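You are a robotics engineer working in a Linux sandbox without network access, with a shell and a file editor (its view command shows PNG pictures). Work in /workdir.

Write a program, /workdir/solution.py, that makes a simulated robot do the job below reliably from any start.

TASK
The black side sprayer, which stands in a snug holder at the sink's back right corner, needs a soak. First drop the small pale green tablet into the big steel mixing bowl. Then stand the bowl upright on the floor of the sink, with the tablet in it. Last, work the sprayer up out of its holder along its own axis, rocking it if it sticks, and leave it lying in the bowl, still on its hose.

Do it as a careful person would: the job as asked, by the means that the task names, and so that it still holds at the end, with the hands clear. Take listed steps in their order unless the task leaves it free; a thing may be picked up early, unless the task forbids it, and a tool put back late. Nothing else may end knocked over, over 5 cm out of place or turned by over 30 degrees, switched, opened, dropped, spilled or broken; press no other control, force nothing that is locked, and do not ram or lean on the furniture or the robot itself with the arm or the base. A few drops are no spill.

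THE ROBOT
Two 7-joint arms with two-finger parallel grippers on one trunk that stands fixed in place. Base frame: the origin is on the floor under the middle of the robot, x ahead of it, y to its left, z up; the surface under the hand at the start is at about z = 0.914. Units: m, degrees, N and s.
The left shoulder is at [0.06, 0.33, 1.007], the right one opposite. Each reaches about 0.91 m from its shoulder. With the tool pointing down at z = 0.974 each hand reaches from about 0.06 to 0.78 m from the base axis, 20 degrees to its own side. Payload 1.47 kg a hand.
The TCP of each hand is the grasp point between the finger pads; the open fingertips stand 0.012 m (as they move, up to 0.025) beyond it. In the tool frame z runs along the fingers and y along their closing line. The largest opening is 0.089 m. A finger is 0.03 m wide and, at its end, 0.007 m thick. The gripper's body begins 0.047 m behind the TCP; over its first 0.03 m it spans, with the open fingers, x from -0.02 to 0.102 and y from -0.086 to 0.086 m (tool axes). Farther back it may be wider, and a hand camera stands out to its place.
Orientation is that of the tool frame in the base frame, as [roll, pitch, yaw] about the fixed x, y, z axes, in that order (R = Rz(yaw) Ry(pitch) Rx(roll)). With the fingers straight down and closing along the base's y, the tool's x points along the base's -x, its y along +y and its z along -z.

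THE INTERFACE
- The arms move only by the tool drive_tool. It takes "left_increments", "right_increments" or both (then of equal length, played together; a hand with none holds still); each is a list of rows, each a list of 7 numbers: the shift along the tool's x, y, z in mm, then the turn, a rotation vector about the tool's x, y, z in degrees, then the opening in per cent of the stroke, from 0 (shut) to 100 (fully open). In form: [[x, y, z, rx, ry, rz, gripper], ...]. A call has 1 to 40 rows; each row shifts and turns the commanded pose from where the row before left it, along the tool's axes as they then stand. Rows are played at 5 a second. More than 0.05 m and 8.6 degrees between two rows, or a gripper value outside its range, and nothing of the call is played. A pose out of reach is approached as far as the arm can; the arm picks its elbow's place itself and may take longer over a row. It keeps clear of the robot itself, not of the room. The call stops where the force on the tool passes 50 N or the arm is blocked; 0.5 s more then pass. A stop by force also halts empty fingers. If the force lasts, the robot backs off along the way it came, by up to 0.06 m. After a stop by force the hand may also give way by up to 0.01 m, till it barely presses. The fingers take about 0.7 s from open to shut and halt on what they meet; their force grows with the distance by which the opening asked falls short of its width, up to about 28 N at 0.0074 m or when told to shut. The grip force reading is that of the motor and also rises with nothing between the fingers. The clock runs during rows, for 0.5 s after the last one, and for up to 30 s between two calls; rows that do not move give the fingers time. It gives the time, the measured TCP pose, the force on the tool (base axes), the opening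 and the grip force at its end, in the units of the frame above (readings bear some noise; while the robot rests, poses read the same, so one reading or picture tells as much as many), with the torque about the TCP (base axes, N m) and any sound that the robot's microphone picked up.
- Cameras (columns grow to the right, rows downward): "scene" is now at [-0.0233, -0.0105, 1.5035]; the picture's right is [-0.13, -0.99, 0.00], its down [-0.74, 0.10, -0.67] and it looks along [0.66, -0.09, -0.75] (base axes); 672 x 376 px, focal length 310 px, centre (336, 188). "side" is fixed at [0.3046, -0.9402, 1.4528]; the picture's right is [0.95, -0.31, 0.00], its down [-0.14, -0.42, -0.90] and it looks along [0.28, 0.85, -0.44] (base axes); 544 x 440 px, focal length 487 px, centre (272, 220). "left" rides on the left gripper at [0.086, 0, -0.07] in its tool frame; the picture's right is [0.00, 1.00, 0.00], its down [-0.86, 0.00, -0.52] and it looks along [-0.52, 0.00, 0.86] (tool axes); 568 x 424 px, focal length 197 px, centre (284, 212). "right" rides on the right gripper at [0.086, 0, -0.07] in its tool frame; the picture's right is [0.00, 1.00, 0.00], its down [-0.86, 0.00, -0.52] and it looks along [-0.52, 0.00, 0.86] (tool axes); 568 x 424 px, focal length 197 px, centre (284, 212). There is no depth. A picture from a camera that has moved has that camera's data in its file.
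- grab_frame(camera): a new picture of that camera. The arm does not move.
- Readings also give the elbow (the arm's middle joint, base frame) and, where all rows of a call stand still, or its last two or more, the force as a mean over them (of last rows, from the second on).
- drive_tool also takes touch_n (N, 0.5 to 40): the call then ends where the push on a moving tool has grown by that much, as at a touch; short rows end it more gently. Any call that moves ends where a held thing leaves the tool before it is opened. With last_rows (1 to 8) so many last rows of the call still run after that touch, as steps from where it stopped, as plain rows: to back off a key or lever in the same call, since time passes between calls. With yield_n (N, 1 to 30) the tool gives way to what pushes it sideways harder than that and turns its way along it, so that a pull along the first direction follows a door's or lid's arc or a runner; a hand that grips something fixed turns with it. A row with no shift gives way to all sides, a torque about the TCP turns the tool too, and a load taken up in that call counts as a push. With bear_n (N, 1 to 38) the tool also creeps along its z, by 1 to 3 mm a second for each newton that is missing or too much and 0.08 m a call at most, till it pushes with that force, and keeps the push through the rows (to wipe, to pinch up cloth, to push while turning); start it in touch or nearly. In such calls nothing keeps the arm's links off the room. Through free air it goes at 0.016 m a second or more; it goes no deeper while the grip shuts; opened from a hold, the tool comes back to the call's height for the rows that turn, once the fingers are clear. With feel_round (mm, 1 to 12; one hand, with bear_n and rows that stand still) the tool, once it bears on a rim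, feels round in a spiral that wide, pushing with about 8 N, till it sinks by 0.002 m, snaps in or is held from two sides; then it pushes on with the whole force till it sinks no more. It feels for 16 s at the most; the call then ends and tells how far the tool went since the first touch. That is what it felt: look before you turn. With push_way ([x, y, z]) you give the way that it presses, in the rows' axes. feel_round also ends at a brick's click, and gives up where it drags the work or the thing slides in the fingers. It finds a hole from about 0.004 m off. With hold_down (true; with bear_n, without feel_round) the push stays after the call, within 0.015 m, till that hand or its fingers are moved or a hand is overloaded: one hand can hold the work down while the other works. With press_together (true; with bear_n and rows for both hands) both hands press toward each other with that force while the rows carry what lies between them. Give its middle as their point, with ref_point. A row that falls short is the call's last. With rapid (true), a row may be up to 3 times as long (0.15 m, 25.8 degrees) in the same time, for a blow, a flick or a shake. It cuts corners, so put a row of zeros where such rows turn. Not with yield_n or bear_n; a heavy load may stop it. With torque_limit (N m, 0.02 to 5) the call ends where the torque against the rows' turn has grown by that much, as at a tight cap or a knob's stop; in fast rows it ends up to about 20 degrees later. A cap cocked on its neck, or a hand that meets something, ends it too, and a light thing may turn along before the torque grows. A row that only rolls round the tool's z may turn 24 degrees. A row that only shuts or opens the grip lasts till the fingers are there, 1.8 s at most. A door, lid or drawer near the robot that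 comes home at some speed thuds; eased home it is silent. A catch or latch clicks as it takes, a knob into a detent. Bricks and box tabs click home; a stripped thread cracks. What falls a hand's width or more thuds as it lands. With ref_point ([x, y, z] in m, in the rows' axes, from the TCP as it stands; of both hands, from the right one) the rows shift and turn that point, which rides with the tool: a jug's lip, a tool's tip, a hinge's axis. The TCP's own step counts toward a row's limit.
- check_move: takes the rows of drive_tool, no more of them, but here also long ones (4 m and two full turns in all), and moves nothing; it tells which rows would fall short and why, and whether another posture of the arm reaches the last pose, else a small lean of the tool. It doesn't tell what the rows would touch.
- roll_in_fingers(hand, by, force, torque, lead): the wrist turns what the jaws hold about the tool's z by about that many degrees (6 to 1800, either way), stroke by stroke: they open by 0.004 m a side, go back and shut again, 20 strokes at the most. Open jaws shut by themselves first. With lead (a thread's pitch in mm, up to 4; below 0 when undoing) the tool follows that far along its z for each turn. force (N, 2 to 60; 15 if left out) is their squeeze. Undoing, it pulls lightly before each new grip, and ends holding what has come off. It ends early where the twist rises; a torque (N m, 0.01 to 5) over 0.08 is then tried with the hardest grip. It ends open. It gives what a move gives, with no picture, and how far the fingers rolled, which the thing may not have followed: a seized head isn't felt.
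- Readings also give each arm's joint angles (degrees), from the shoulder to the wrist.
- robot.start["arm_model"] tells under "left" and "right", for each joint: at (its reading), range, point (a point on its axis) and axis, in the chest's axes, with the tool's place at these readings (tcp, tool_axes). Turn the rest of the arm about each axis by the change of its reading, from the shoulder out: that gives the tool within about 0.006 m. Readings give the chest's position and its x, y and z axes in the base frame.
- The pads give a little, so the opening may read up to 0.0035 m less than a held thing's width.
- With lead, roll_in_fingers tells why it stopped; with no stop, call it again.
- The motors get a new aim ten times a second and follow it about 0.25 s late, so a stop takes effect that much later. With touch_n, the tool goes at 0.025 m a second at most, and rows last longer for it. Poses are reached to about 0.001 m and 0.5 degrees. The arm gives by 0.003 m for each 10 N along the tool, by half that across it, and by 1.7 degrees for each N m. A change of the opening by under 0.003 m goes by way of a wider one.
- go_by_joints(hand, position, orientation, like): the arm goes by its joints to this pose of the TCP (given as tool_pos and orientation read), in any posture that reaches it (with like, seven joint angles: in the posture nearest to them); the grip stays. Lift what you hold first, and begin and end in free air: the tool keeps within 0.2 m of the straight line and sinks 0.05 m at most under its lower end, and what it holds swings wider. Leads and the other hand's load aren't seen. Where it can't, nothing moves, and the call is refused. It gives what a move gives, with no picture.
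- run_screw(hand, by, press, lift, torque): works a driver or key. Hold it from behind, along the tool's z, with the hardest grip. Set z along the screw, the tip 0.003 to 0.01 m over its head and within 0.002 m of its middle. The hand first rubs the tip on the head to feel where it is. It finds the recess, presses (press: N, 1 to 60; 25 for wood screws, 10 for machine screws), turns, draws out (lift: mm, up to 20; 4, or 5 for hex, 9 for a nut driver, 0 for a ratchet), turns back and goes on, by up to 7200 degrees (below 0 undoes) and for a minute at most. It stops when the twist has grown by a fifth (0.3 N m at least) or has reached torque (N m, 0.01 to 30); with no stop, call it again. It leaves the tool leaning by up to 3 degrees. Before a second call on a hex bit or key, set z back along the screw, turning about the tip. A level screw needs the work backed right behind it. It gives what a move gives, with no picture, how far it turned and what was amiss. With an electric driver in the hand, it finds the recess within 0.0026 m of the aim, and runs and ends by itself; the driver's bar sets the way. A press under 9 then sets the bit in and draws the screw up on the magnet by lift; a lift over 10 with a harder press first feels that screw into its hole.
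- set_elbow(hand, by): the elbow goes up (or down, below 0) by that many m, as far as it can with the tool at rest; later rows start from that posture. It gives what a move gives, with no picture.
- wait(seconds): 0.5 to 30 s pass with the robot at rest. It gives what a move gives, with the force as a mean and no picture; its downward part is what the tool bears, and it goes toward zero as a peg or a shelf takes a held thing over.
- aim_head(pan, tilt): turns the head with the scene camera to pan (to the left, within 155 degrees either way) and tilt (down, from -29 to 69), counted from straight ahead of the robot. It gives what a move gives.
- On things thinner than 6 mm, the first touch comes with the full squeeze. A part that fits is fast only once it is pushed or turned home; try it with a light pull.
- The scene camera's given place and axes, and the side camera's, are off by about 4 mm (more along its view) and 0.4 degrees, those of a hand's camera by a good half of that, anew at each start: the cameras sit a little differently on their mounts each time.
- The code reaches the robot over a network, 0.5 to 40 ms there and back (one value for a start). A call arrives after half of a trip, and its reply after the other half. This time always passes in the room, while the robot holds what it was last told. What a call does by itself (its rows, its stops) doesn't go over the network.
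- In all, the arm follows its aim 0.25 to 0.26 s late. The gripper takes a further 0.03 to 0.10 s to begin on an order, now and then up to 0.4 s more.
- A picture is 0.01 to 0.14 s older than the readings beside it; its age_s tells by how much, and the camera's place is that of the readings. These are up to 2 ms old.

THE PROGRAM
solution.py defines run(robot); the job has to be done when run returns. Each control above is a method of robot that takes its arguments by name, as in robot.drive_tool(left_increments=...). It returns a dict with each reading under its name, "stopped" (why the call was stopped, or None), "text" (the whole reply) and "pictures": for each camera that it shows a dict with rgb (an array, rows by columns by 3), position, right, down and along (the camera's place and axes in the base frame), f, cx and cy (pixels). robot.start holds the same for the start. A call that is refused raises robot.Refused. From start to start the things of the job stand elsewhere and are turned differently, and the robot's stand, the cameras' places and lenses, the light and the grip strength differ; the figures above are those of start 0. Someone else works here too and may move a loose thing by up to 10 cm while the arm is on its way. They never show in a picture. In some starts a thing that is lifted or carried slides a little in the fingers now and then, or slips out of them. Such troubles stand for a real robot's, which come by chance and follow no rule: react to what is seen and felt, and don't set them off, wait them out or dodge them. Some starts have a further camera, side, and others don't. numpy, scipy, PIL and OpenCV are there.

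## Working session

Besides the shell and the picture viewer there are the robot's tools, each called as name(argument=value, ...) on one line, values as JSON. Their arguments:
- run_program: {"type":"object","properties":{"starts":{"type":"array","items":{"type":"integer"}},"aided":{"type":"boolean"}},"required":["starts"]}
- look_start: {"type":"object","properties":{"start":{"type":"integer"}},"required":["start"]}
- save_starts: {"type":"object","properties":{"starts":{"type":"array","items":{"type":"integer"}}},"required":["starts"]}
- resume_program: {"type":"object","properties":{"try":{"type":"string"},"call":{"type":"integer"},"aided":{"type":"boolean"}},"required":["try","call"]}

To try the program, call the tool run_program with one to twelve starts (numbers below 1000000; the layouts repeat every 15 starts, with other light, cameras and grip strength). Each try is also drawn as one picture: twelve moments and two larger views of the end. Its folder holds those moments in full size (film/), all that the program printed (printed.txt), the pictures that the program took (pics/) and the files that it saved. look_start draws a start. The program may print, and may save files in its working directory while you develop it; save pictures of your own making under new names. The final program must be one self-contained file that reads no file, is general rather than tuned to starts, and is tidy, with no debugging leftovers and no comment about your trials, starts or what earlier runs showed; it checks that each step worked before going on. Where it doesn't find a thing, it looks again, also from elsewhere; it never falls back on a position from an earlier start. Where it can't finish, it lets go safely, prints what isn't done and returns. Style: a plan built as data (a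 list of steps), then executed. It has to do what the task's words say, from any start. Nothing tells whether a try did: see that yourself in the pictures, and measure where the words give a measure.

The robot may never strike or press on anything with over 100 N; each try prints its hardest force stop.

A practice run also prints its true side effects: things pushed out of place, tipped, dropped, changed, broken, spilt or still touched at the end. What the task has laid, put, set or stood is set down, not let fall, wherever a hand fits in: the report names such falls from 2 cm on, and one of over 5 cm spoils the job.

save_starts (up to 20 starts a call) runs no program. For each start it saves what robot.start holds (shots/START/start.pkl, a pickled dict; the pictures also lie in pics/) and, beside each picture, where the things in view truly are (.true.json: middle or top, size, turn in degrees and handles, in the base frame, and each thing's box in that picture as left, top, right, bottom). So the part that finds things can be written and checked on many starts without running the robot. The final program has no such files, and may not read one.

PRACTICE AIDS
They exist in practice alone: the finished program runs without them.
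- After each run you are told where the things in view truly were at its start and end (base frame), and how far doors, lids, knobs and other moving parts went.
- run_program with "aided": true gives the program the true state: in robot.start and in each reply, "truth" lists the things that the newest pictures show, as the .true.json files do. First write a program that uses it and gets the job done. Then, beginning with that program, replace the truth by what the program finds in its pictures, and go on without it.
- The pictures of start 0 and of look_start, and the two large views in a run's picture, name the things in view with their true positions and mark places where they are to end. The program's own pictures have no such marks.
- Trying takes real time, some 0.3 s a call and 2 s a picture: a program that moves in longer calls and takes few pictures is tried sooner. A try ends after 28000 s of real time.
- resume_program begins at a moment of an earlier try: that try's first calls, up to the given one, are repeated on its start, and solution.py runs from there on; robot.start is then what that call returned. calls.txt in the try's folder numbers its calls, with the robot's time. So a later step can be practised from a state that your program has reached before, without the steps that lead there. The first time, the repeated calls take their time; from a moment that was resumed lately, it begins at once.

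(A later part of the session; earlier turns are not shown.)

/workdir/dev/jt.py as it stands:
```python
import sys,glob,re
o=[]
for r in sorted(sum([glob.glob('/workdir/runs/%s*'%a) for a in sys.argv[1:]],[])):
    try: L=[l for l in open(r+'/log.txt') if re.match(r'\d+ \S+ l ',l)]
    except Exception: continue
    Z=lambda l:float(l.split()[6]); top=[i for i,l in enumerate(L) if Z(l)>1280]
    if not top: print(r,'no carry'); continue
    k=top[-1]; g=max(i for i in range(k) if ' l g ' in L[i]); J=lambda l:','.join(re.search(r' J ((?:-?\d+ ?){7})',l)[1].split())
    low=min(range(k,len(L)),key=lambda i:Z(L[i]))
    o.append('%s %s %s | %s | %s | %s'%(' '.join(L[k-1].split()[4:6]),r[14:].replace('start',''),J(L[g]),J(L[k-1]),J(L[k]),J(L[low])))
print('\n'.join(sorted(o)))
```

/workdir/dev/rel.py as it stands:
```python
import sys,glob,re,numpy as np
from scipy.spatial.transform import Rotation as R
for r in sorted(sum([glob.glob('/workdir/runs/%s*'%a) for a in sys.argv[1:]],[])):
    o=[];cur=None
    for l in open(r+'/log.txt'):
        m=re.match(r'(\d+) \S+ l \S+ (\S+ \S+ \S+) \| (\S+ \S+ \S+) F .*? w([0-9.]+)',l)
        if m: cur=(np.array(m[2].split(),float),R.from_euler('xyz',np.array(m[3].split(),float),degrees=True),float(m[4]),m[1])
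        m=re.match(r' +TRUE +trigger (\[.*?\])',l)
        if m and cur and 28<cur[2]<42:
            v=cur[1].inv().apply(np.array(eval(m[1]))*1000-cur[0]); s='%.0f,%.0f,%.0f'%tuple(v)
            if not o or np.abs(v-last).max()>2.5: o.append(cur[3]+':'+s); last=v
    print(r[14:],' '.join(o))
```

run_program(starts=[3,18,48,63,46,92,98,99,101,72], aided=true)

```text
start 3: the program ran to its end; ended at 186 s after 100 calls; force stops 0; side effects: none; picture: runs/042_start3/film.png
truly, at the start (base frame, m): dishwasher tablet middle [0.292, -0.349, 0.921], turned 48.0 degrees; steel mixing bowl middle [0.558, -0.216, 0.976], turned -8.0 degrees; sink top [0.49, 0.55, 0.695], turned -90.0 degrees; side sprayer middle [0.768, 0.239, 0.999], turned -90.0 degrees
truly, at the end (base frame, m): dishwasher tablet middle [0.491, 0.583, 0.706], turned 89.0 degrees; steel mixing bowl middle [0.463, 0.583, 0.757], turned -19.0 degrees; side sprayer middle [0.476, 0.558, 0.757], turned 65.0 degrees; sponge middle [0.385, -0.64, 0.93]
truly, parts that move: dishwasher power button slides from 0 (shut) to 3 (open) mm: -0 at the start, -0 to -0 on the way, -0 at the end; sprayer trigger slides from 0 (shut) to 5 (open) mm: -0 at the start, -0 to -0 on the way, -0 at the end; tap lever turns from 0 (shut) to 56 (open) degrees: 0 at the start, 0 to 0 on the way, 0 at the end; tap temperature dial turns from 0 (shut) to 75 (open) degrees: 0 at the start, 0 to 0 on the way, 0 at the end; right sink door turns from 0 (shut) to 120 (open) degrees: 0 at the start, 0 to 0 on the way, 0 at the end; soap pump slides from 0 (shut) to 14 (open) mm: -0 at the start, -0 to -0 on the way, -0 at the end
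The sprayer lies in the bowl in the sink, with the tablet.

start 18: the program ran to its end; ended at 185 s after 100 calls; force stops 0; side effects: none; picture: runs/042_start18/film.png
truly, at the start (base frame, m): dishwasher tablet middle [0.292, -0.349, 0.921], turned 48.0 degrees; steel mixing bowl middle [0.558, -0.216, 0.976], turned -8.0 degrees; sink top [0.49, 0.55, 0.695], turned -90.0 degrees; side sprayer middle [0.768, 0.239, 0.999], turned -90.0 degrees; sprayer trigger middle [0.731, 0.231, 1.032], slid to -0.0 (shut 0.0, open 0.005)
truly, at the end (base frame, m): dishwasher tablet middle [0.481, 0.577, 0.706], turned 90.0 degrees; steel mixing bowl middle [0.462, 0.583, 0.757], turned -17.0 degrees; sink top [0.49, 0.55, 0.695], turned -90.0 degrees; side sprayer middle [0.475, 0.557, 0.757], turned 62.0 degrees; sponge middle [0.385, -0.64, 0.93]
truly, parts that move: sprayer trigger slides from 0 (shut) to 5 (open) mm: -0 at the start, -0 to -0 on the way, -0 at the end; dishwasher power button slides from 0 (shut) to 3 (open) mm: -0 at the start, -0 to -0 on the way, -0 at the end; tap lever turns from 0 (shut) to 56 (open) degrees: 0 at the start, 0 to 0 on the way, 0 at the end; tap temperature dial turns from 0 (shut) to 75 (open) degrees: 0 at the start, 0 to 0 on the way, 0 at the end; right sink door turns from 0 (shut) to 120 (open) degrees: 0 at the start, 0 to 0 on the way, 0 at the end; soap pump slides from 0 (shut) to 14 (open) mm: -0 at the start, -0 to -0 on the way, -0 at the end
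The sprayer lies in the bowl in the sink, with the tablet.

start 48: the program ran to its end; ended at 185 s after 102 calls; force stops 0; side effects: none; picture: runs/042_start48/film.png
truly, at the start (base frame, m): dishwasher tablet middle [0.292, -0.349, 0.921], turned 48.0 degrees; steel mixing bowl middle [0.558, -0.216, 0.976], turned -8.0 degrees; sink top [0.49, 0.55, 0.695], turned -90.0 degrees; side sprayer middle [0.767, 0.239, 0.999], turned -90.0 degrees; arrow card middle [0.735, -0.038, 1.402], turned 180.0 degrees
truly, at the end (base frame, m): dishwasher tablet middle [0.485, 0.59, 0.706], turned 102.0 degrees; steel mixing bowl middle [0.464, 0.592, 0.757], turned -9.0 degrees; sink top [0.49, 0.55, 0.695], turned -90.0 degrees; side sprayer middle [0.475, 0.564, 0.756], turned 60.0 degrees; sponge middle [0.385, -0.64, 0.93]
truly, parts that move: sprayer trigger slides from 0 (shut) to 5 (open) mm: -0 at the start, -0 to -0 on the way, -0 at the end; tap lever turns from 0 (shut) to 56 (open) degrees: 0 at the start, 0 to 0 on the way, 0 at the end; tap temperature dial turns from 0 (shut) to 75 (open) degrees: 0 at the start, 0 to 0 on the way, 0 at the end; right sink door turns from 0 (shut) to 120 (open) degrees: 0 at the start, 0 to 0 on the way, 0 at the end; soap pump slides from 0 (shut) to 14 (open) mm: -0 at the start, -0 to -0 on the way, -0 at the end
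The sprayer lies in the bowl in the sink, with the tablet.

start 63: the program ran to its end; ended at 189 s after 102 calls; force stops 0; side effects: none; picture: runs/042_start63/film.png
truly, at the start (base frame, m): dishwasher tablet middle [0.292, -0.349, 0.921], turned 48.0 degrees; steel mixing bowl middle [0.558, -0.216, 0.976], turned -8.0 degrees; sink top [0.49, 0.55, 0.695], turned -90.0 degrees; side sprayer middle [0.767, 0.239, 0.999], turned -90.0 degrees; sprayer trigger middle [0.731, 0.231, 1.032], slid to -0.0 (shut 0.0, open 0.005)
truly, at the end (base frame, m): dishwasher tablet middle [0.485, 0.593, 0.706], turned 100.0 degrees; steel mixing bowl middle [0.465, 0.595, 0.757], turned -12.0 degrees; sink top [0.49, 0.55, 0.695], turned -90.0 degrees; side sprayer middle [0.479, 0.565, 0.757], turned 59.0 degrees; sponge middle [0.385, -0.64, 0.93]
truly, parts that move: sprayer trigger slides from 0 (shut) to 5 (open) mm: -0 at the start, -0 to -0 on the way, -0 at the end; tap lever turns from 0 (shut) to 56 (open) degrees: 0 at the start, 0 to 0 on the way, 0 at the end; tap temperature dial turns from 0 (shut) to 75 (open) degrees: 0 at the start, 0 to 0 on the way, 0 at the end; right sink door turns from 0 (shut) to 120 (open) degrees: 0 at the start, 0 to 0 on the way, 0 at the end; soap pump slides from 0 (shut) to 14 (open) mm: -0 at the start, -0 to -0 on the way, -0 at the end
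The sprayer lies in the bowl in the sink, with the tablet.

start 46: the program ran to its end; ended at 183 s after 101 calls; force stops 0; side effects: none; picture: runs/042_start46/film.png
truly, at the start (base frame, m): dishwasher tablet middle [0.369, -0.507, 0.921], turned 42.0 degrees; steel mixing bowl middle [0.555, -0.159, 0.976], turned -42.0 degrees; sink top [0.49, 0.45, 0.695], turned -90.0 degrees; side sprayer middle [0.767, 0.139, 0.999], turned -90.0 degrees
truly, at the end (base frame, m): dishwasher tablet middle [0.465, 0.494, 0.706], turned 98.0 degrees; steel mixing bowl middle [0.449, 0.491, 0.757], turned -46.0 degrees; sink top [0.49, 0.45, 0.695], turned -90.0 degrees; side sprayer middle [0.466, 0.471, 0.757], turned 64.0 degrees; sponge middle [0.385, -0.74, 0.93]
truly, parts that move: sprayer trigger slides from 0 (shut) to 5 (open) mm: -0 at the start, -0 to -0 on the way, -0 at the end; tap lever turns from 0 (shut) to 56 (open) degrees: 0 at the start, 0 to 0 on the way, 0 at the end; tap temperature dial turns from 0 (shut) to 75 (open) degrees: 0 at the start, 0 to 0 on the way, 0 at the end; right sink door turns from 0 (shut) to 120 (open) degrees: 0 at the start, 0 to 0 on the way, 0 at the end; soap pump slides from 0 (shut) to 14 (open) mm: -0 at the start, -0 to -0 on the way, -0 at the end
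The sprayer lies in the bowl in the sink, with the tablet.

start 92: the program ran to its end; ended at 186 s after 103 calls; force stops 0; side effects: none; picture: runs/042_start92/film.png
truly, at the start (base frame, m): dishwasher tablet middle [0.441, -0.655, 0.921], turned 69.0 degrees; steel mixing bowl middle [0.637, -0.218, 0.976], turned 140.0 degrees; sink top [0.59, 0.35, 0.695], turned -90.0 degrees; side sprayer middle [0.867, 0.039, 0.999], turned -90.0 degrees
truly, at the end (base frame, m): dishwasher tablet middle [0.593, 0.381, 0.706], turned 92.0 degrees; steel mixing bowl middle [0.571, 0.379, 0.757], turned 131.0 degrees; sink top [0.59, 0.35, 0.695], turned -90.0 degrees; side sprayer middle [0.587, 0.352, 0.757], turned 62.0 degrees
truly, parts that move: sprayer trigger slides from 0 (shut) to 5 (open) mm: -0 at the start, -0 to -0 on the way, -0 at the end; dishwasher start button slides from 0 (shut) to 3 (open) mm: -0 at the start, -0 to -0 on the way, -0 at the end; dishwasher power button slides from 0 (shut) to 3 (open) mm: -0 at the start, -0 to -0 on the way, -0 at the end; tap lever turns from 0 (shut) to 56 (open) degrees: 0 at the start, 0 to 0 on the way, 0 at the end; tap temperature dial turns from 0 (shut) to 75 (open) degrees: 0 at the start, 0 to 0 on the way, 0 at the end; right sink door turns from 0 (shut) to 120 (open) degrees: 0 at the start, 0 to 0 on the way, 0 at the end; soap pump slides from 0 (shut) to 14 (open) mm: -0 at the start, -0 to -0 on the way, -0 at the end
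The sprayer lies in the bowl in the sink, with the tablet.

start 98: the program ran to its end; ended at 188 s after 103 calls; force stops 0; side effects: none; picture: runs/042_start98/film.png
truly, at the start (base frame, m): dishwasher tablet middle [0.513, -0.635, 0.921], turned 174.0 degrees; steel mixing bowl middle [0.51, -0.141, 0.976], turned -3.0 degrees; sink top [0.59, 0.4, 0.695], turned -90.0 degrees; side sprayer middle [0.867, 0.089, 0.999], turned -90.0 degrees
truly, at the end (base frame, m): dishwasher tablet middle [0.594, 0.439, 0.706], turned -161.0 degrees; steel mixing bowl middle [0.568, 0.434, 0.757], turned -7.0 degrees; sink top [0.59, 0.4, 0.695], turned -90.0 degrees; side sprayer middle [0.588, 0.399, 0.759], turned 64.0 degrees
truly, parts that move: sprayer trigger slides from 0 (shut) to 5 (open) mm: -0 at the start, -0 to -0 on the way, -0 at the end; dishwasher power button slides from 0 (shut) to 3 (open) mm: -0 at the start, -0 to -0 on the way, -0 at the end; dishwasher start button slides from 0 (shut) to 3 (open) mm: -0 at the start, -0 to -0 on the way, -0 at the end; tap lever turns from 0 (shut) to 56 (open) degrees: 0 at the start, 0 to 0 on the way, 0 at the end; tap temperature dial turns from 0 (shut) to 75 (open) degrees: 0 at the start, 0 to 0 on the way, 0 at the end; right sink door turns from 0 (shut) to 120 (open) degrees: 0 at the start, 0 to 0 on the way, 0 at the end; soap pump slides from 0 (shut) to 14 (open) mm: -0 at the start, -0 to -0 on the way, -0 at the end
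The sprayer lies in the bowl in the sink, with the tablet.

start 99: the program ran to its end; ended at 206 s after 113 calls; force stops 0; side effects: none; picture: runs/042_start99/film.png
truly, at the start (base frame, m): dishwasher tablet middle [0.379, -0.392, 0.921], turned -157.0 degrees; steel mixing bowl middle [0.632, -0.31, 0.976], turned -13.0 degrees; sink top [0.59, 0.45, 0.695], turned -90.0 degrees; side sprayer middle [0.867, 0.139, 0.999], turned -90.0 degrees
truly, at the end (base frame, m): dishwasher tablet middle [0.59, 0.485, 0.706], turned -166.0 degrees; steel mixing bowl middle [0.57, 0.484, 0.757], turned 0.0 degrees; sink top [0.59, 0.45, 0.695], turned -90.0 degrees; side sprayer middle [0.577, 0.463, 0.755], turned 61.0 degrees; sponge middle [0.485, -0.74, 0.93]
truly, parts that move: sprayer trigger slides from 0 (shut) to 5 (open) mm: -0 at the start, -0 to -0 on the way, -0 at the end; tap lever turns from 0 (shut) to 56 (open) degrees: 0 at the start, 0 to 0 on the way, 0 at the end; tap temperature dial turns from 0 (shut) to 75 (open) degrees: 0 at the start, 0 to 0 on the way, 0 at the end; right sink door turns from 0 (shut) to 120 (open) degrees: 0 at the start, 0 to 0 on the way, 0 at the end; soap pump slides from 0 (shut) to 14 (open) mm: -0 at the start, -0 to -0 on the way, -0 at the end
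The sprayer lies in the bowl in the sink, with the tablet.

start 101: the program ran to its end; ended at 214 s after 115 calls; force stops 0; side effects: none; picture: runs/042_start101/film.png
truly, at the start (base frame, m): dishwasher tablet middle [0.604, -0.566, 0.921], turned 164.0 degrees; steel mixing bowl middle [0.752, -0.236, 0.976], turned -131.0 degrees; sink top [0.64, 0.4, 0.695], turned -90.0 degrees; side sprayer middle [0.917, 0.089, 0.999], turned -90.0 degrees; sponge middle [0.535, -0.79, 0.93]
truly, at the end (base frame, m): dishwasher tablet middle [0.645, 0.45, 0.706], turned -168.0 degrees; steel mixing bowl middle [0.621, 0.446, 0.757], turned -126.0 degrees; sink top [0.64, 0.4, 0.695], turned -90.0 degrees; side sprayer middle [0.633, 0.416, 0.757], turned 60.0 degrees
truly, parts that move: sprayer trigger slides from 0 (shut) to 5 (open) mm: -0 at the start, -0 to -0 on the way, -0 at the end; tap lever turns from 0 (shut) to 56 (open) degrees: 0 at the start, 0 to 0 on the way, 0 at the end; tap temperature dial turns from 0 (shut) to 75 (open) degrees: 0 at the start, 0 to 0 on the way, 0 at the end; right sink door turns from 0 (shut) to 120 (open) degrees: 0 at the start, 0 to 0 on the way, 0 at the end; soap pump slides from 0 (shut) to 14 (open) mm: -0 at the start, -0 to -0 on the way, -0 at the end
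The sprayer lies in the bowl in the sink, with the tablet.

start 72: the program ran to its end; ended at 210 s after 116 calls; force stops 0; side effects: none; picture: runs/042_start72/film.png
truly, at the start (base frame, m): dishwasher tablet middle [0.394, -0.583, 0.921], turned 158.0 degrees; steel mixing bowl middle [0.624, -0.272, 0.976], turned 7.0 degrees; sink top [0.64, 0.35, 0.695], turned -90.0 degrees; side sprayer middle [0.917, 0.039, 0.999], turned -90.0 degrees
truly, at the end (base frame, m): dishwasher tablet middle [0.638, 0.391, 0.706], turned -162.0 degrees; steel mixing bowl middle [0.615, 0.391, 0.757], turned 12.0 degrees; sink top [0.64, 0.35, 0.695], turned -90.0 degrees; side sprayer middle [0.629, 0.36, 0.757], turned 63.0 degrees
truly, parts that move: sprayer trigger slides from 0 (shut) to 5 (open) mm: -0 at the start, -0 to -0 on the way, -0 at the end; dishwasher power button slides from 0 (shut) to 3 (open) mm: -0 at the start, -0 to -0 on the way, -0 at the end; dishwasher start button slides from 0 (shut) to 3 (open) mm: -0 at the start, -0 to -0 on the way, -0 at the end; tap lever turns from 0 (shut) to 56 (open) degrees: 0 at the start, 0 to 0 on the way, 0 at the end; tap temperature dial turns from 0 (shut) to 75 (open) degrees: 0 at the start, 0 to 0 on the way, 0 at the end; right sink door turns from 0 (shut) to 120 (open) degrees: 0 at the start, 0 to 0 on the way, 0 at the end; soap pump slides from 0 (shut) to 14 (open) mm: -0 at the start, -0 to -0 on the way, -0 at the end
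The sprayer lies in the bowl in the sink, with the tablet.
```

```bash
cd /workdir; python3 dev/jt.py 042; python3 dev/sm.py 042; python3 dev/trouble.py 042; python3 dev/rel.py 042 | cut -c1-50
```

```text
745 229 042_3 8,-10,2,127,-143,15,-34 | 122,-45,-99,110,-140,39,-76 | 67,-67,-33,136,-88,53,-88 | -45,37,-0,99,28,75,-118
745 232 042_63 8,-11,1,129,-144,15,-32 | 121,-48,-97,111,-139,41,-78 | 68,-70,-33,136,-89,54,-90 | -26,42,-24,94,41,83,-126
746 231 042_18 10,-11,0,128,-145,15,-32 | 122,-45,-100,110,-140,37,-76 | 64,-67,-32,136,-86,50,-90 | -29,39,-20,98,39,81,-124
748 233 042_48 7,-9,2,126,-143,15,-34 | 123,-43,-101,110,-140,38,-74 | 64,-66,-33,135,-86,50,-90 | -30,40,-18,97,38,80,-124
749 129 042_46 13,-5,9,124,-122,24,-50 | 11,20,8,100,-128,23,-48 | 23,-47,-5,138,-56,24,-90 | -6,31,-35,116,47,75,-127
848 26 042_92 -8,26,47,97,-115,43,-71 | 2,53,42,64,-119,39,-84 | -19,-20,36,115,-47,15,-83 | -15,34,-5,105,45,64,-107
852 80 042_98 -13,19,42,103,-117,34,-64 | -4,48,39,69,-120,32,-80 | -12,-24,22,122,-42,8,-93 | -12,38,-15,100,48,71,-112
856 128 042_99 11,14,7,103,-122,20,-53 | 10,41,4,69,-112,14,-67 | 12,-22,-4,122,-57,10,-87 | -17,42,-17,93,45,76,-113
903 82 042_101 -22,35,58,93,-122,41,-76 | -3,65,51,48,-120,33,-99 | -94,24,124,108,-89,35,-71 | -38,48,19,87,22,66,-95
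904 27 042_72 -3,31,40,89,-115,39,-73 | 12,72,41,28,-106,32,-108 | -27,-14,41,110,-52,13,-82 | -23,41,4,94,38,65,-101
042_start101 spr r 0.032 z 0.757 yaw 60.0 tilt 118; bowl tilt 0 | link 0.08 cab pt 17 call 39 | Fmax 5 | leant 0 | setbacks 0 | sounds 0
042_start18 spr r 0.029 z 0.757 yaw 62.0 tilt 117; bowl tilt 0 | link 0.097 cab pt 17 call 10 | Fmax 8 | leant 0 | setbacks 0 | sounds 0
042_start3 spr r 0.028 z 0.757 yaw 65.0 tilt 117; bowl tilt 0 | link 0.08 cab pt 17 call 39 | Fmax 8 | leant 0 | setbacks 0 | sounds 0
042_start46 spr r 0.026 z 0.757 yaw 64.0 tilt 117; bowl tilt 0 | link 0.106 cab pt 17 call 39 | Fmax 5 | leant 0 | setbacks 0 | sounds 0
042_start48 spr r 0.030 z 0.756 yaw 60.0 tilt 117; bowl tilt 0 | link 0.08 cab pt 17 call 31 | Fmax 6 | leant 0 | setbacks 0 | sounds 0
042_start63 spr r 0.033 z 0.757 yaw 59.0 tilt 118; bowl tilt 0 | link 0.08 cab pt 17 call 39 | Fmax 5 | leant 0 | setbacks 0 | sounds 0
042_start72 spr r 0.034 z 0.757 yaw 63.0 tilt 118; bowl tilt 0 | link 0.112 cab pt 17 call 31 | Fmax 6 | leant 0 | setbacks 0 | sounds 0
042_start92 spr r 0.031 z 0.757 yaw 62.0 tilt 118; bowl tilt 0 | link 0.08 cab pt 17 call 39 | Fmax 6 | leant 0 | setbacks 0 | sounds 0
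042_start98 spr r 0.040 z 0.759 yaw 64.0 tilt 119; bowl tilt 0 | link 0.14 counter pt 11 call 55 | Fmax 7 | leant 0 | setbacks 0 | sounds 0
042_start99 spr r 0.022 z 0.755 yaw 61.0 tilt 116; bowl tilt 0 | link 0.085 cab pt 17 call 39 | Fmax 5 | leant 0 | setbacks 0 | sounds 0
042_start46 tablet slid 4 @31; ng bowl slid 6 @52
042_start98 ng bowl slid 8 @54
042_start101 86:-30,-0,-30 95:-28,1,-31 108:-31,-1
042_start18 75:-34,-0,-24 81:-31,-0,-25 90:-33,-0,
042_start3 73:-33,-1,-24
042_start46 73:-34,-0,-26
042_start48 73:-34,1,-25 81:-31,-1,-27 94:-33,-0,-
042_start63 73:-32,1,-22 80:-29,-0,-24 90:-32,-0,-
042_start72 86:-30,-1,-30 96:-28,-1,-31
042_start92 73:-32,-1,-25 80:-29,1,-26 95:-31,2,-2
042_start98 73:-32,-0,-28 80:-27,-1,-30 95:-30,-1,
042_start99 86:-31,-1,-33
```

```bash
cd /workdir && cat dev/build.sh && sh dev/build.sh final && wc -l solution.py && sed -n 1,330p solution.py
```

```text
#!/bin/sh
# build.sh final | dev [extra files]
cd /workdir; m=$1; shift
if [ "$m" = final ]; then cat src/[a-g]_*.py > solution.py; else cat src/[a-g]_*.py dev/hook.py "$@" > solution.py; fi
python3 -c "import ast;ast.parse(open('/workdir/solution.py').read())" && wc -l solution.py
1038 solution.py
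1038 solution.py
"""Soak the side sprayer: tablet into the bowl, bowl into the sink, sprayer into the bowl.

The job is the list PLAN at the end of this file. Each step acts and is then checked from fresh
pictures and readings; a step that did not work is tried again from whatever is then seen.
Units are m, N and degrees, in the robot's base frame unless said otherwise.
"""
from collections import Counter, namedtuple
from functools import partial
from itertools import chain

import cv2
import numpy as np
from scipy import ndimage, optimize
from scipy.spatial.transform import Rotation, Slerp

UP = np.array([0.0, 0.0, 1.0])

# Sizes of the furniture and of the things.
COUNTER_Z = 0.914
SINK_Z = COUNTER_Z - 0.219
# The sink's own frame: origin amid its floor, x toward the wall, y to the left.
SINK_FRONT, SINK_BACK, SINK_RIGHT, SINK_LEFT = -0.212, 0.238, -0.392, 0.400
SINK_FLANGE = 0.026
COUNTER_FRONT, COUNTER_BACK, COUNTER_RIGHT = -0.28, 0.33, -1.25
# The tap's spout, its pillar with the lever, and the sprayer's holder, as boxes in the sink's frame.
FIXTURES = np.array([[(0.07, -0.03, 1.12), (0.30, 0.03, 1.21)],
                     [(0.23, -0.10, 0.90), (0.31, 0.03, 1.21)],
                     [(0.23, -0.35, 0.90), (0.31, -0.28, 1.09)]])
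# The wall cabinets with their end shelves, to either side of the window.
CABINETS = np.array([[(0.10, -3.0, 1.31), (0.5, -0.42, 3.0)],
                     [(0.10, 0.42, 1.31), (0.5, 3.0, 3.0)]])
TABLET_SIZE = (0.034, 0.024, 0.015)
TABLET_STRIPE = (0.031, 0.009)
BOWL_HEIGHT, BOWL_LIP, BOWL_WALL = 0.124, 0.129, 0.118
BOWL_WALL_LEAN = 12.0
BOWL_FLOOR = 0.004
# The bowl's outside: (height over its foot, radius).
BOWL_PROFILE = np.array([(0.0, 0.05), (0.02, 0.08), (0.05, 0.102), (0.085, 0.114), (BOWL_HEIGHT, BOWL_LIP)])
# The sprayer in its holder: (height over the counter, radius).
SPRAYER_PROFILE = np.array([(0.002, 0.024), (0.008, 0.023), (0.016, 0.016), (0.044, 0.014),
                            (0.052, 0.0165), (0.102, 0.0165), (0.108, 0.014), (0.130, 0.014)])
HANDLE_Z = COUNTER_Z + 0.080

# The gripper as balls in the tool's frame: (x, y, z, radius).
GRIPPER = np.array([(0, 0.034, -0.012, 0.016), (0, -0.034, -0.012, 0.016), (0, 0.056, -0.06, 0.028),
                    (0, -0.056, -0.06, 0.028), (0.088, 0, -0.08, 0.033), (0, 0, -0.11, 0.048),
                    (0, 0, -0.17, 0.048), (0, 0, -0.24, 0.06)])
# From this height of the tool on, the fingers pass over the bowl on the counter.
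TRAVEL_Z = COUNTER_Z + 0.2
# The bowl is carried this far over what it could stand on.
LIFT = UP * 0.028


# ---------------------------------------------------------------- geometry

def unit(vector):
    return np.asarray(vector, float) / np.linalg.norm(vector)


def level(heading):
    """The level unit vector with this heading."""
    return np.array([np.cos(np.radians(heading)), np.sin(np.radians(heading)), 0.0])


def heading_of(vector):
    return float(np.degrees(np.arctan2(vector[1], vector[0])))


def wrap(angle):
    return (angle + 180.0) % 360.0 - 180.0


def at_height(point, z):
    return np.array([point[0], point[1], z], float)


def apart(a, b):
    """Level distance between two points."""
    return float(np.hypot(a[0] - b[0], a[1] - b[1]))


def tool_axes(heading, lean=0.0, roll=0.0):
    """Fingers down with the camera opposite to the heading, leant toward the heading, then rolled."""
    return Rotation.from_euler("ZYZ", [heading, 180.0 - lean, roll], degrees=True).as_matrix()


class Pose(namedtuple("Pose", "position axes")):
    """A pose of the tool; the columns of axes are its x, y and z."""

    def shifted(self, offset):
        return Pose(self.position + offset, self.axes)

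    def back(self, distance):
        return self.shifted(-distance * self.axes[:, 2])

    def back_to(self, z):
        """Drawn back along the fingers up to this height."""
        return self.back(max(z - self.position[2], 0.0) / max(-self.axes[2, 2], 0.5))

    def turned(self, about, angle, pivot):
        turn = Rotation.from_rotvec(unit(about) * angle, degrees=True).as_matrix()
        return Pose(pivot + turn @ (self.position - pivot), turn @ self.axes)

    def toward(self, other, share):
        turn = Rotation.from_matrix(self.axes.T @ other.axes).as_rotvec()
        return Pose(self.position + share * (other.position - self.position),
                    self.axes @ Rotation.from_rotvec(share * turn).as_matrix())

    def angle_to(self, other):
        return np.degrees(Rotation.from_matrix(self.axes.T @ other.axes).magnitude())


class Sink(namedtuple("Sink", "x y yaw")):
    """Where the sink is."""

    def point(self, x, y, z):
        return np.array([self.x, self.y, z]) + level(self.yaw) * x + level(self.yaw + 90) * y

    def local(self, point):
        offset = np.asarray(point, float) - [self.x, self.y, 0.0]
        return offset @ level(self.yaw), offset @ level(self.yaw + 90)

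    def distance_to(self, boxes, point):
        local = np.stack([*self.local(point), point[..., 2]], axis=-1)
        return np.min([np.linalg.norm(local - np.clip(local, low, high), axis=-1) for low, high in boxes], axis=0)

    def holds(self, point, margin=0.0):
        x, y = self.local(point)
        return ((x > SINK_FRONT + margin) & (x < SINK_BACK - margin)
                & (y > SINK_RIGHT + margin) & (y < SINK_LEFT - margin))

    def borders(self, point):
        """Whether the point is over the counter to the right of the sink or in front of it."""
        x, y = self.local(point)
        return ((x > COUNTER_FRONT - 0.02) & (x < COUNTER_BACK) & (y > COUNTER_RIGHT) & (y < SINK_LEFT)
                & ~self.holds(point))


# ---------------------------------------------------------------- seeing

class Picture:
    """A picture with its camera."""

    def __init__(self, data, from_hand=False):
        self.rgb = np.asarray(data["rgb"], np.float32)
        self.position = np.asarray(data["position"], float)
        self.axes = np.array([data["right"], data["down"], data["along"]], float)
        self.focal = float(data["f"])
        self.centre = np.array([data["cx"], data["cy"]], float) - 0.5
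        self.shade = np.log(self.rgb + 12.0)
        self.black = self.rgb.max(axis=2) < 0.42 * np.median(self.rgb.max(axis=2))
        self.gripper = np.zeros(self.black.shape, np.float32)
        if from_hand:
            fingers_row, body_row = (int(self.centre[1] + self.focal * slope) for slope in (0.07, 0.70))
            solid = ndimage.binary_opening(self.black[fingers_row:], np.ones((7, 7)))
            self.gripper[fingers_row:] = ndimage.binary_dilation(solid, np.ones((9, 9)))
            self.gripper[body_row:] = 1

    def pixels(self, points):
        local = (np.asarray(points, float) - self.position) @ self.axes.T
        depth = local[..., 2:]
        pixels = self.centre + self.focal * local[..., :2] / np.maximum(depth, 0.01)
        return np.where(depth > 0.01, pixels, -1e3).astype(np.float32)

    def rays(self, pixels):
        flat = (np.asarray(pixels, float) - self.centre) / self.focal
        return flat @ self.axes[:2] + self.axes[2]

    def on_plane(self, pixels, z):
        rays = self.rays(pixels)
        return self.position + rays * (z - self.position[2]) / np.minimum(rays[..., 2:], -1e-3)

    def sample(self, image, points):
        """The image's values at a 2-D array of points, and which of these are in view."""
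        pixels = self.pixels(points)
        seen = cv2.remap(1 - self.gripper, pixels, None, cv2.INTER_LINEAR) > 0.99
        return cv2.remap(image, pixels, None, cv2.INTER_LINEAR, borderMode=cv2.BORDER_REPLICATE), seen


def level_grid(centre, half_x, half_y, cell, yaw=0.0):
    """A level grid of points round the centre; its first index runs along the heading yaw."""
    xs, ys = (np.arange(-round(half / cell), round(half / cell) + 1) * cell for half in (half_x, half_y))
    return np.asarray(centre, float) + xs[:, None, None] * level(yaw) + ys[None, :, None] * level(yaw + 90)


def slopes(image, blur):
    """The image's slopes along its first and its second index."""
    image = cv2.GaussianBlur(image, (0, 0), blur)
    return cv2.Sobel(image, cv2.CV_32F, 0, 1) / 8, cv2.Sobel(image, cv2.CV_32F, 1, 0) / 8


def mean_in_box(cell, image, x0, x1, y0, y1):
    """For each point of a grid, the image's mean over a box at these offsets from it."""
    size = [2 * round((high - low) / cell / 2) + 1 for low, high in ((y0, y1), (x0, x1))]
    shift = np.float32([[1, 0, -(y0 + y1) / 2 / cell], [0, 1, -(x0 + x1) / 2 / cell]])
    return cv2.warpAffine(cv2.blur(image, size), shift, image.shape[::-1])


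def mottling(picture):
    """Near 1 on speckled stone, near 0 on plain steel and along clean edges."""
    down, across = slopes(picture.shade.mean(axis=2), 1.0)
    a, b, c = (cv2.GaussianBlur(v, (0, 0), 2.0) for v in (down * down, down * across, across * across))
    weakest = np.sqrt(np.maximum((a + c) / 2 - np.hypot((a - c) / 2, b), 0))
    return np.clip((weakest - 0.005) / 0.012, 0, 1).astype(np.float32)


def find_sink(picture):
    """Fit the sink's straight edges, its plain inside and the stone to its right. Gives (Sink, score)."""
    cell = 0.005
    box_mean = partial(mean_in_box, cell)
    mottled = mottling(picture)
    front, right = SINK_FRONT - SINK_FLANGE, SINK_RIGHT - SINK_FLANGE

    def straight_edges(grid):
        shade, seen = picture.sample(picture.shade, grid)
        runs = (cv2.blur(slope, size) for slope, size in zip(slopes(shade, 0.7), ((25, 1), (1, 25))))
        strengths = (np.linalg.norm(run, axis=2) * seen for run in runs)
        return [strength / (strength + 0.08) for strength in strengths]

    def best_at(yaw):
        grid = level_grid([0.6, 0.3, COUNTER_Z], 0.7, 1.0, cell, yaw)
        along, across = straight_edges(grid)
        floor_along, floor_across = straight_edges(grid + UP * (SINK_Z - COUNTER_Z))
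        stone, seen = picture.sample(mottled, grid)
        edges = [box_mean(along, x, x, SINK_RIGHT, 0.2) for x in (front, SINK_FRONT, SINK_BACK)]
        edges += [box_mean(across, front, SINK_BACK, y, y) for y in (right, SINK_RIGHT)]
        edges += [box_mean(floor_along, SINK_BACK, SINK_BACK, -0.3, SINK_LEFT),
                  box_mean(floor_across, 0.0, SINK_BACK, SINK_LEFT, SINK_LEFT)]
        plain, stone = (1 - stone) * seen, stone * seen
        areas = [box_mean(plain, SINK_FRONT + 0.03, SINK_BACK - 0.06, SINK_RIGHT, SINK_LEFT),
                 box_mean(plain, SINK_FRONT, SINK_BACK, SINK_RIGHT, SINK_RIGHT + 0.1),
                 box_mean(stone, front, SINK_BACK, right - 0.1, right)]
        score = np.mean(edges, axis=0) * np.abs(np.prod(areas, axis=0)) ** 0.5
        index = np.unravel_index(score.argmax(), score.shape)
        return Sink(*grid[index][:2], yaw), float(score[index])

    rough = max(map(best_at, np.arange(-24.0, 25.0, 3.0)), key=lambda fit: fit[1])[0]
    return max(map(best_at, rough.yaw + np.arange(-2.0, 2.1, 0.5)), key=lambda fit: fit[1])


def find_bowl(picture, near, reach, allowed):
    """Fit the lip of an upright bowl whose foot is level with a point and within reach of it.

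    The lip is a round edge with colder colours inside than outside. Gives the foot's middle and a score.
    """
    cell = 0.002 if reach < 0.3 else 0.004
    outer = BOWL_LIP + 0.021
    grid = level_grid(near + UP * BOWL_HEIGHT, reach + outer, reach + outer, cell)
    shade, seen = picture.sample(picture.shade, grid)
    seen = seen.astype(np.float32)
    offsets = level_grid([0, 0, 0], outer, outer, cell)
    radius, angle = np.hypot(offsets[..., 0], offsets[..., 1]), np.arctan2(offsets[..., 1], offsets[..., 0])

    ring = sum(weight * np.exp(-0.5 * ((radius - r) / 0.0023) ** 2)
               for r, weight in ((BOWL_LIP, 1.0), (BOWL_WALL, 0.3)))
    ring /= ring.sum()
    dx, dy = slopes(shade, 0.9)
    xx, xy, yy = ((a * b).sum(axis=2) * seen for a, b in ((dx, dx), (dx, dy), (dy, dy)))
    norm = xx + yy + 0.02 ** 2
    edge = (cv2.filter2D((xx - yy) / norm, -1, ring * np.cos(2 * angle))
            + cv2.filter2D(2 * xy / norm, -1, ring * np.sin(2 * angle)))

    def warmth_in(region):
        share = cv2.filter2D(seen, -1, region / region.sum())
        warmth = cv2.filter2D((shade[..., 0] - shade[..., 2]) * seen, -1, region / region.sum())
        return warmth / np.maximum(share, 0.01), share

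    colder = 0
    for twelfth in range(12):
        sector = np.floor(angle / np.pi * 6) % 12 == twelfth
        inside, inside_seen = warmth_in(sector & (np.abs(radius - BOWL_LIP + 0.012) < 0.009))
        outside, outside_seen = warmth_in(sector & (np.abs(radius - BOWL_LIP - 0.012) < 0.009))
        colder += np.clip((outside - inside) / 0.09, -1, 1) * np.minimum(inside_seen, outside_seen) / 12

    score = np.sqrt(np.maximum(edge, 0) * np.maximum(colder, 0)) / np.maximum(cv2.filter2D(seen, -1, ring), 0.65)
    score *= allowed(grid) & (np.hypot(grid[..., 0] - near[0], grid[..., 1] - near[1]) < reach)
    index = np.unravel_index(score.argmax(), score.shape)
    return at_height(grid[index], near[2]), float(score[index])


Tablet = namedtuple("Tablet", "place yaw misfit")


def find_green_tablets(picture, near, reach):
    """Pale green patches as big as the tablet's face or edge, level with a point and within reach of it."""
    red, green, blue = np.moveaxis(cv2.GaussianBlur(picture.shade, (0, 0), 0.7), 2, 0)
    greenness = green - np.maximum(0.7 * red + 0.3 * blue, 0.3 * red + 0.7 * blue)
    labels, _ = ndimage.label(greenness > 0.11)
    usual = np.median(green)
    for label, box in enumerate(ndimage.find_objects(labels), 1):
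        patch = labels[box] == label
        cut_off = any(span.start == 0 or span.stop == size for span, size in zip(box, green.shape))
        if patch.sum() < 10 or cut_off:
            continue
        patch &= greenness[box] > 0.55 * np.percentile(greenness[box][patch], 80)
        pixels = np.argwhere(patch)[:, ::-1] + [box[1].start, box[0].start]
        corners = (pixels[:, None] + [(-0.4, 0), (0.4, 0), (0, -0.4), (0, 0.4)]).reshape(-1, 2)
        points = picture.on_plane(corners, near[2] + TABLET_SIZE[2] - 0.002)[:, :2]
        middle, sides, yaw = cv2.minAreaRect((points * 1000).astype(np.float32))
        if sides[0] < sides[1]:
            sides, yaw = sides[::-1], yaw + 90
        as_face, as_edge = (np.abs(np.log(np.maximum(sides, 1) / 1000 / size)).max()
                            for size in (TABLET_SIZE[:2], TABLET_STRIPE))
        too_dark = max(0.0, usual - 0.1 - np.median(green[box][patch]))
        too_vivid = max(0.0, np.median((green - np.minimum(red, blue))[box][patch]) - 0.6)
        place = at_height(np.array(middle) / 1000, near[2])
        if apart(place, near) < reach:
            yield Tablet(place, yaw, min(as_face, as_edge + 0.3) + min(2 * too_dark + 2 * too_vivid, 0.35))


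def find_white_tablets(picture, near, reach):
    """Smooth rectangles as big as the tablet's white underside and paler than their outline."""
    cell = 0.0015
    box_mean = partial(mean_in_box, cell)
    a, b = np.array(TABLET_SIZE[:2]) / 2 - 0.0005
    for yaw in range(0, 180, 12):
        grid = level_grid(near + UP * TABLET_SIZE[2], reach, reach, cell, yaw)
        blue, seen = picture.sample(picture.shade[..., 2], grid)
        along, across = slopes(blue, 0.6)
        uneven = np.hypot(along - cv2.blur(along, (5, 5)), across - cv2.blur(across, (5, 5)))
        rough = box_mean(np.minimum(2 * uneven, np.hypot(along, across)), 0.008 - a, a - 0.008, 0.007 - b, b - 0.007)
        sides = [box_mean(-np.sign(x) * along - np.abs(across), x, x, -0.7 * b, 0.7 * b) for x in (-a, a)]
        sides += [box_mean(-np.sign(y) * across - np.abs(along), -0.8 * a, 0.8 * a, y, y) for y in (-b, b)]
        weakest = np.sort(np.maximum(sides, 0), axis=0)[:3]
        score = np.mean(weakest / (weakest + 2 * rough + 0.01), axis=0) * cv2.erode(seen * 1.0, np.ones((25, 25)))
        peaks = (score == cv2.dilate(score, np.ones((21, 21)))) & (score > 0.35)
        for point, height in zip(grid[peaks], score[peaks]):
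            yield Tablet(at_height(point, near[2]), yaw, 2.2 * (1 - height))
```

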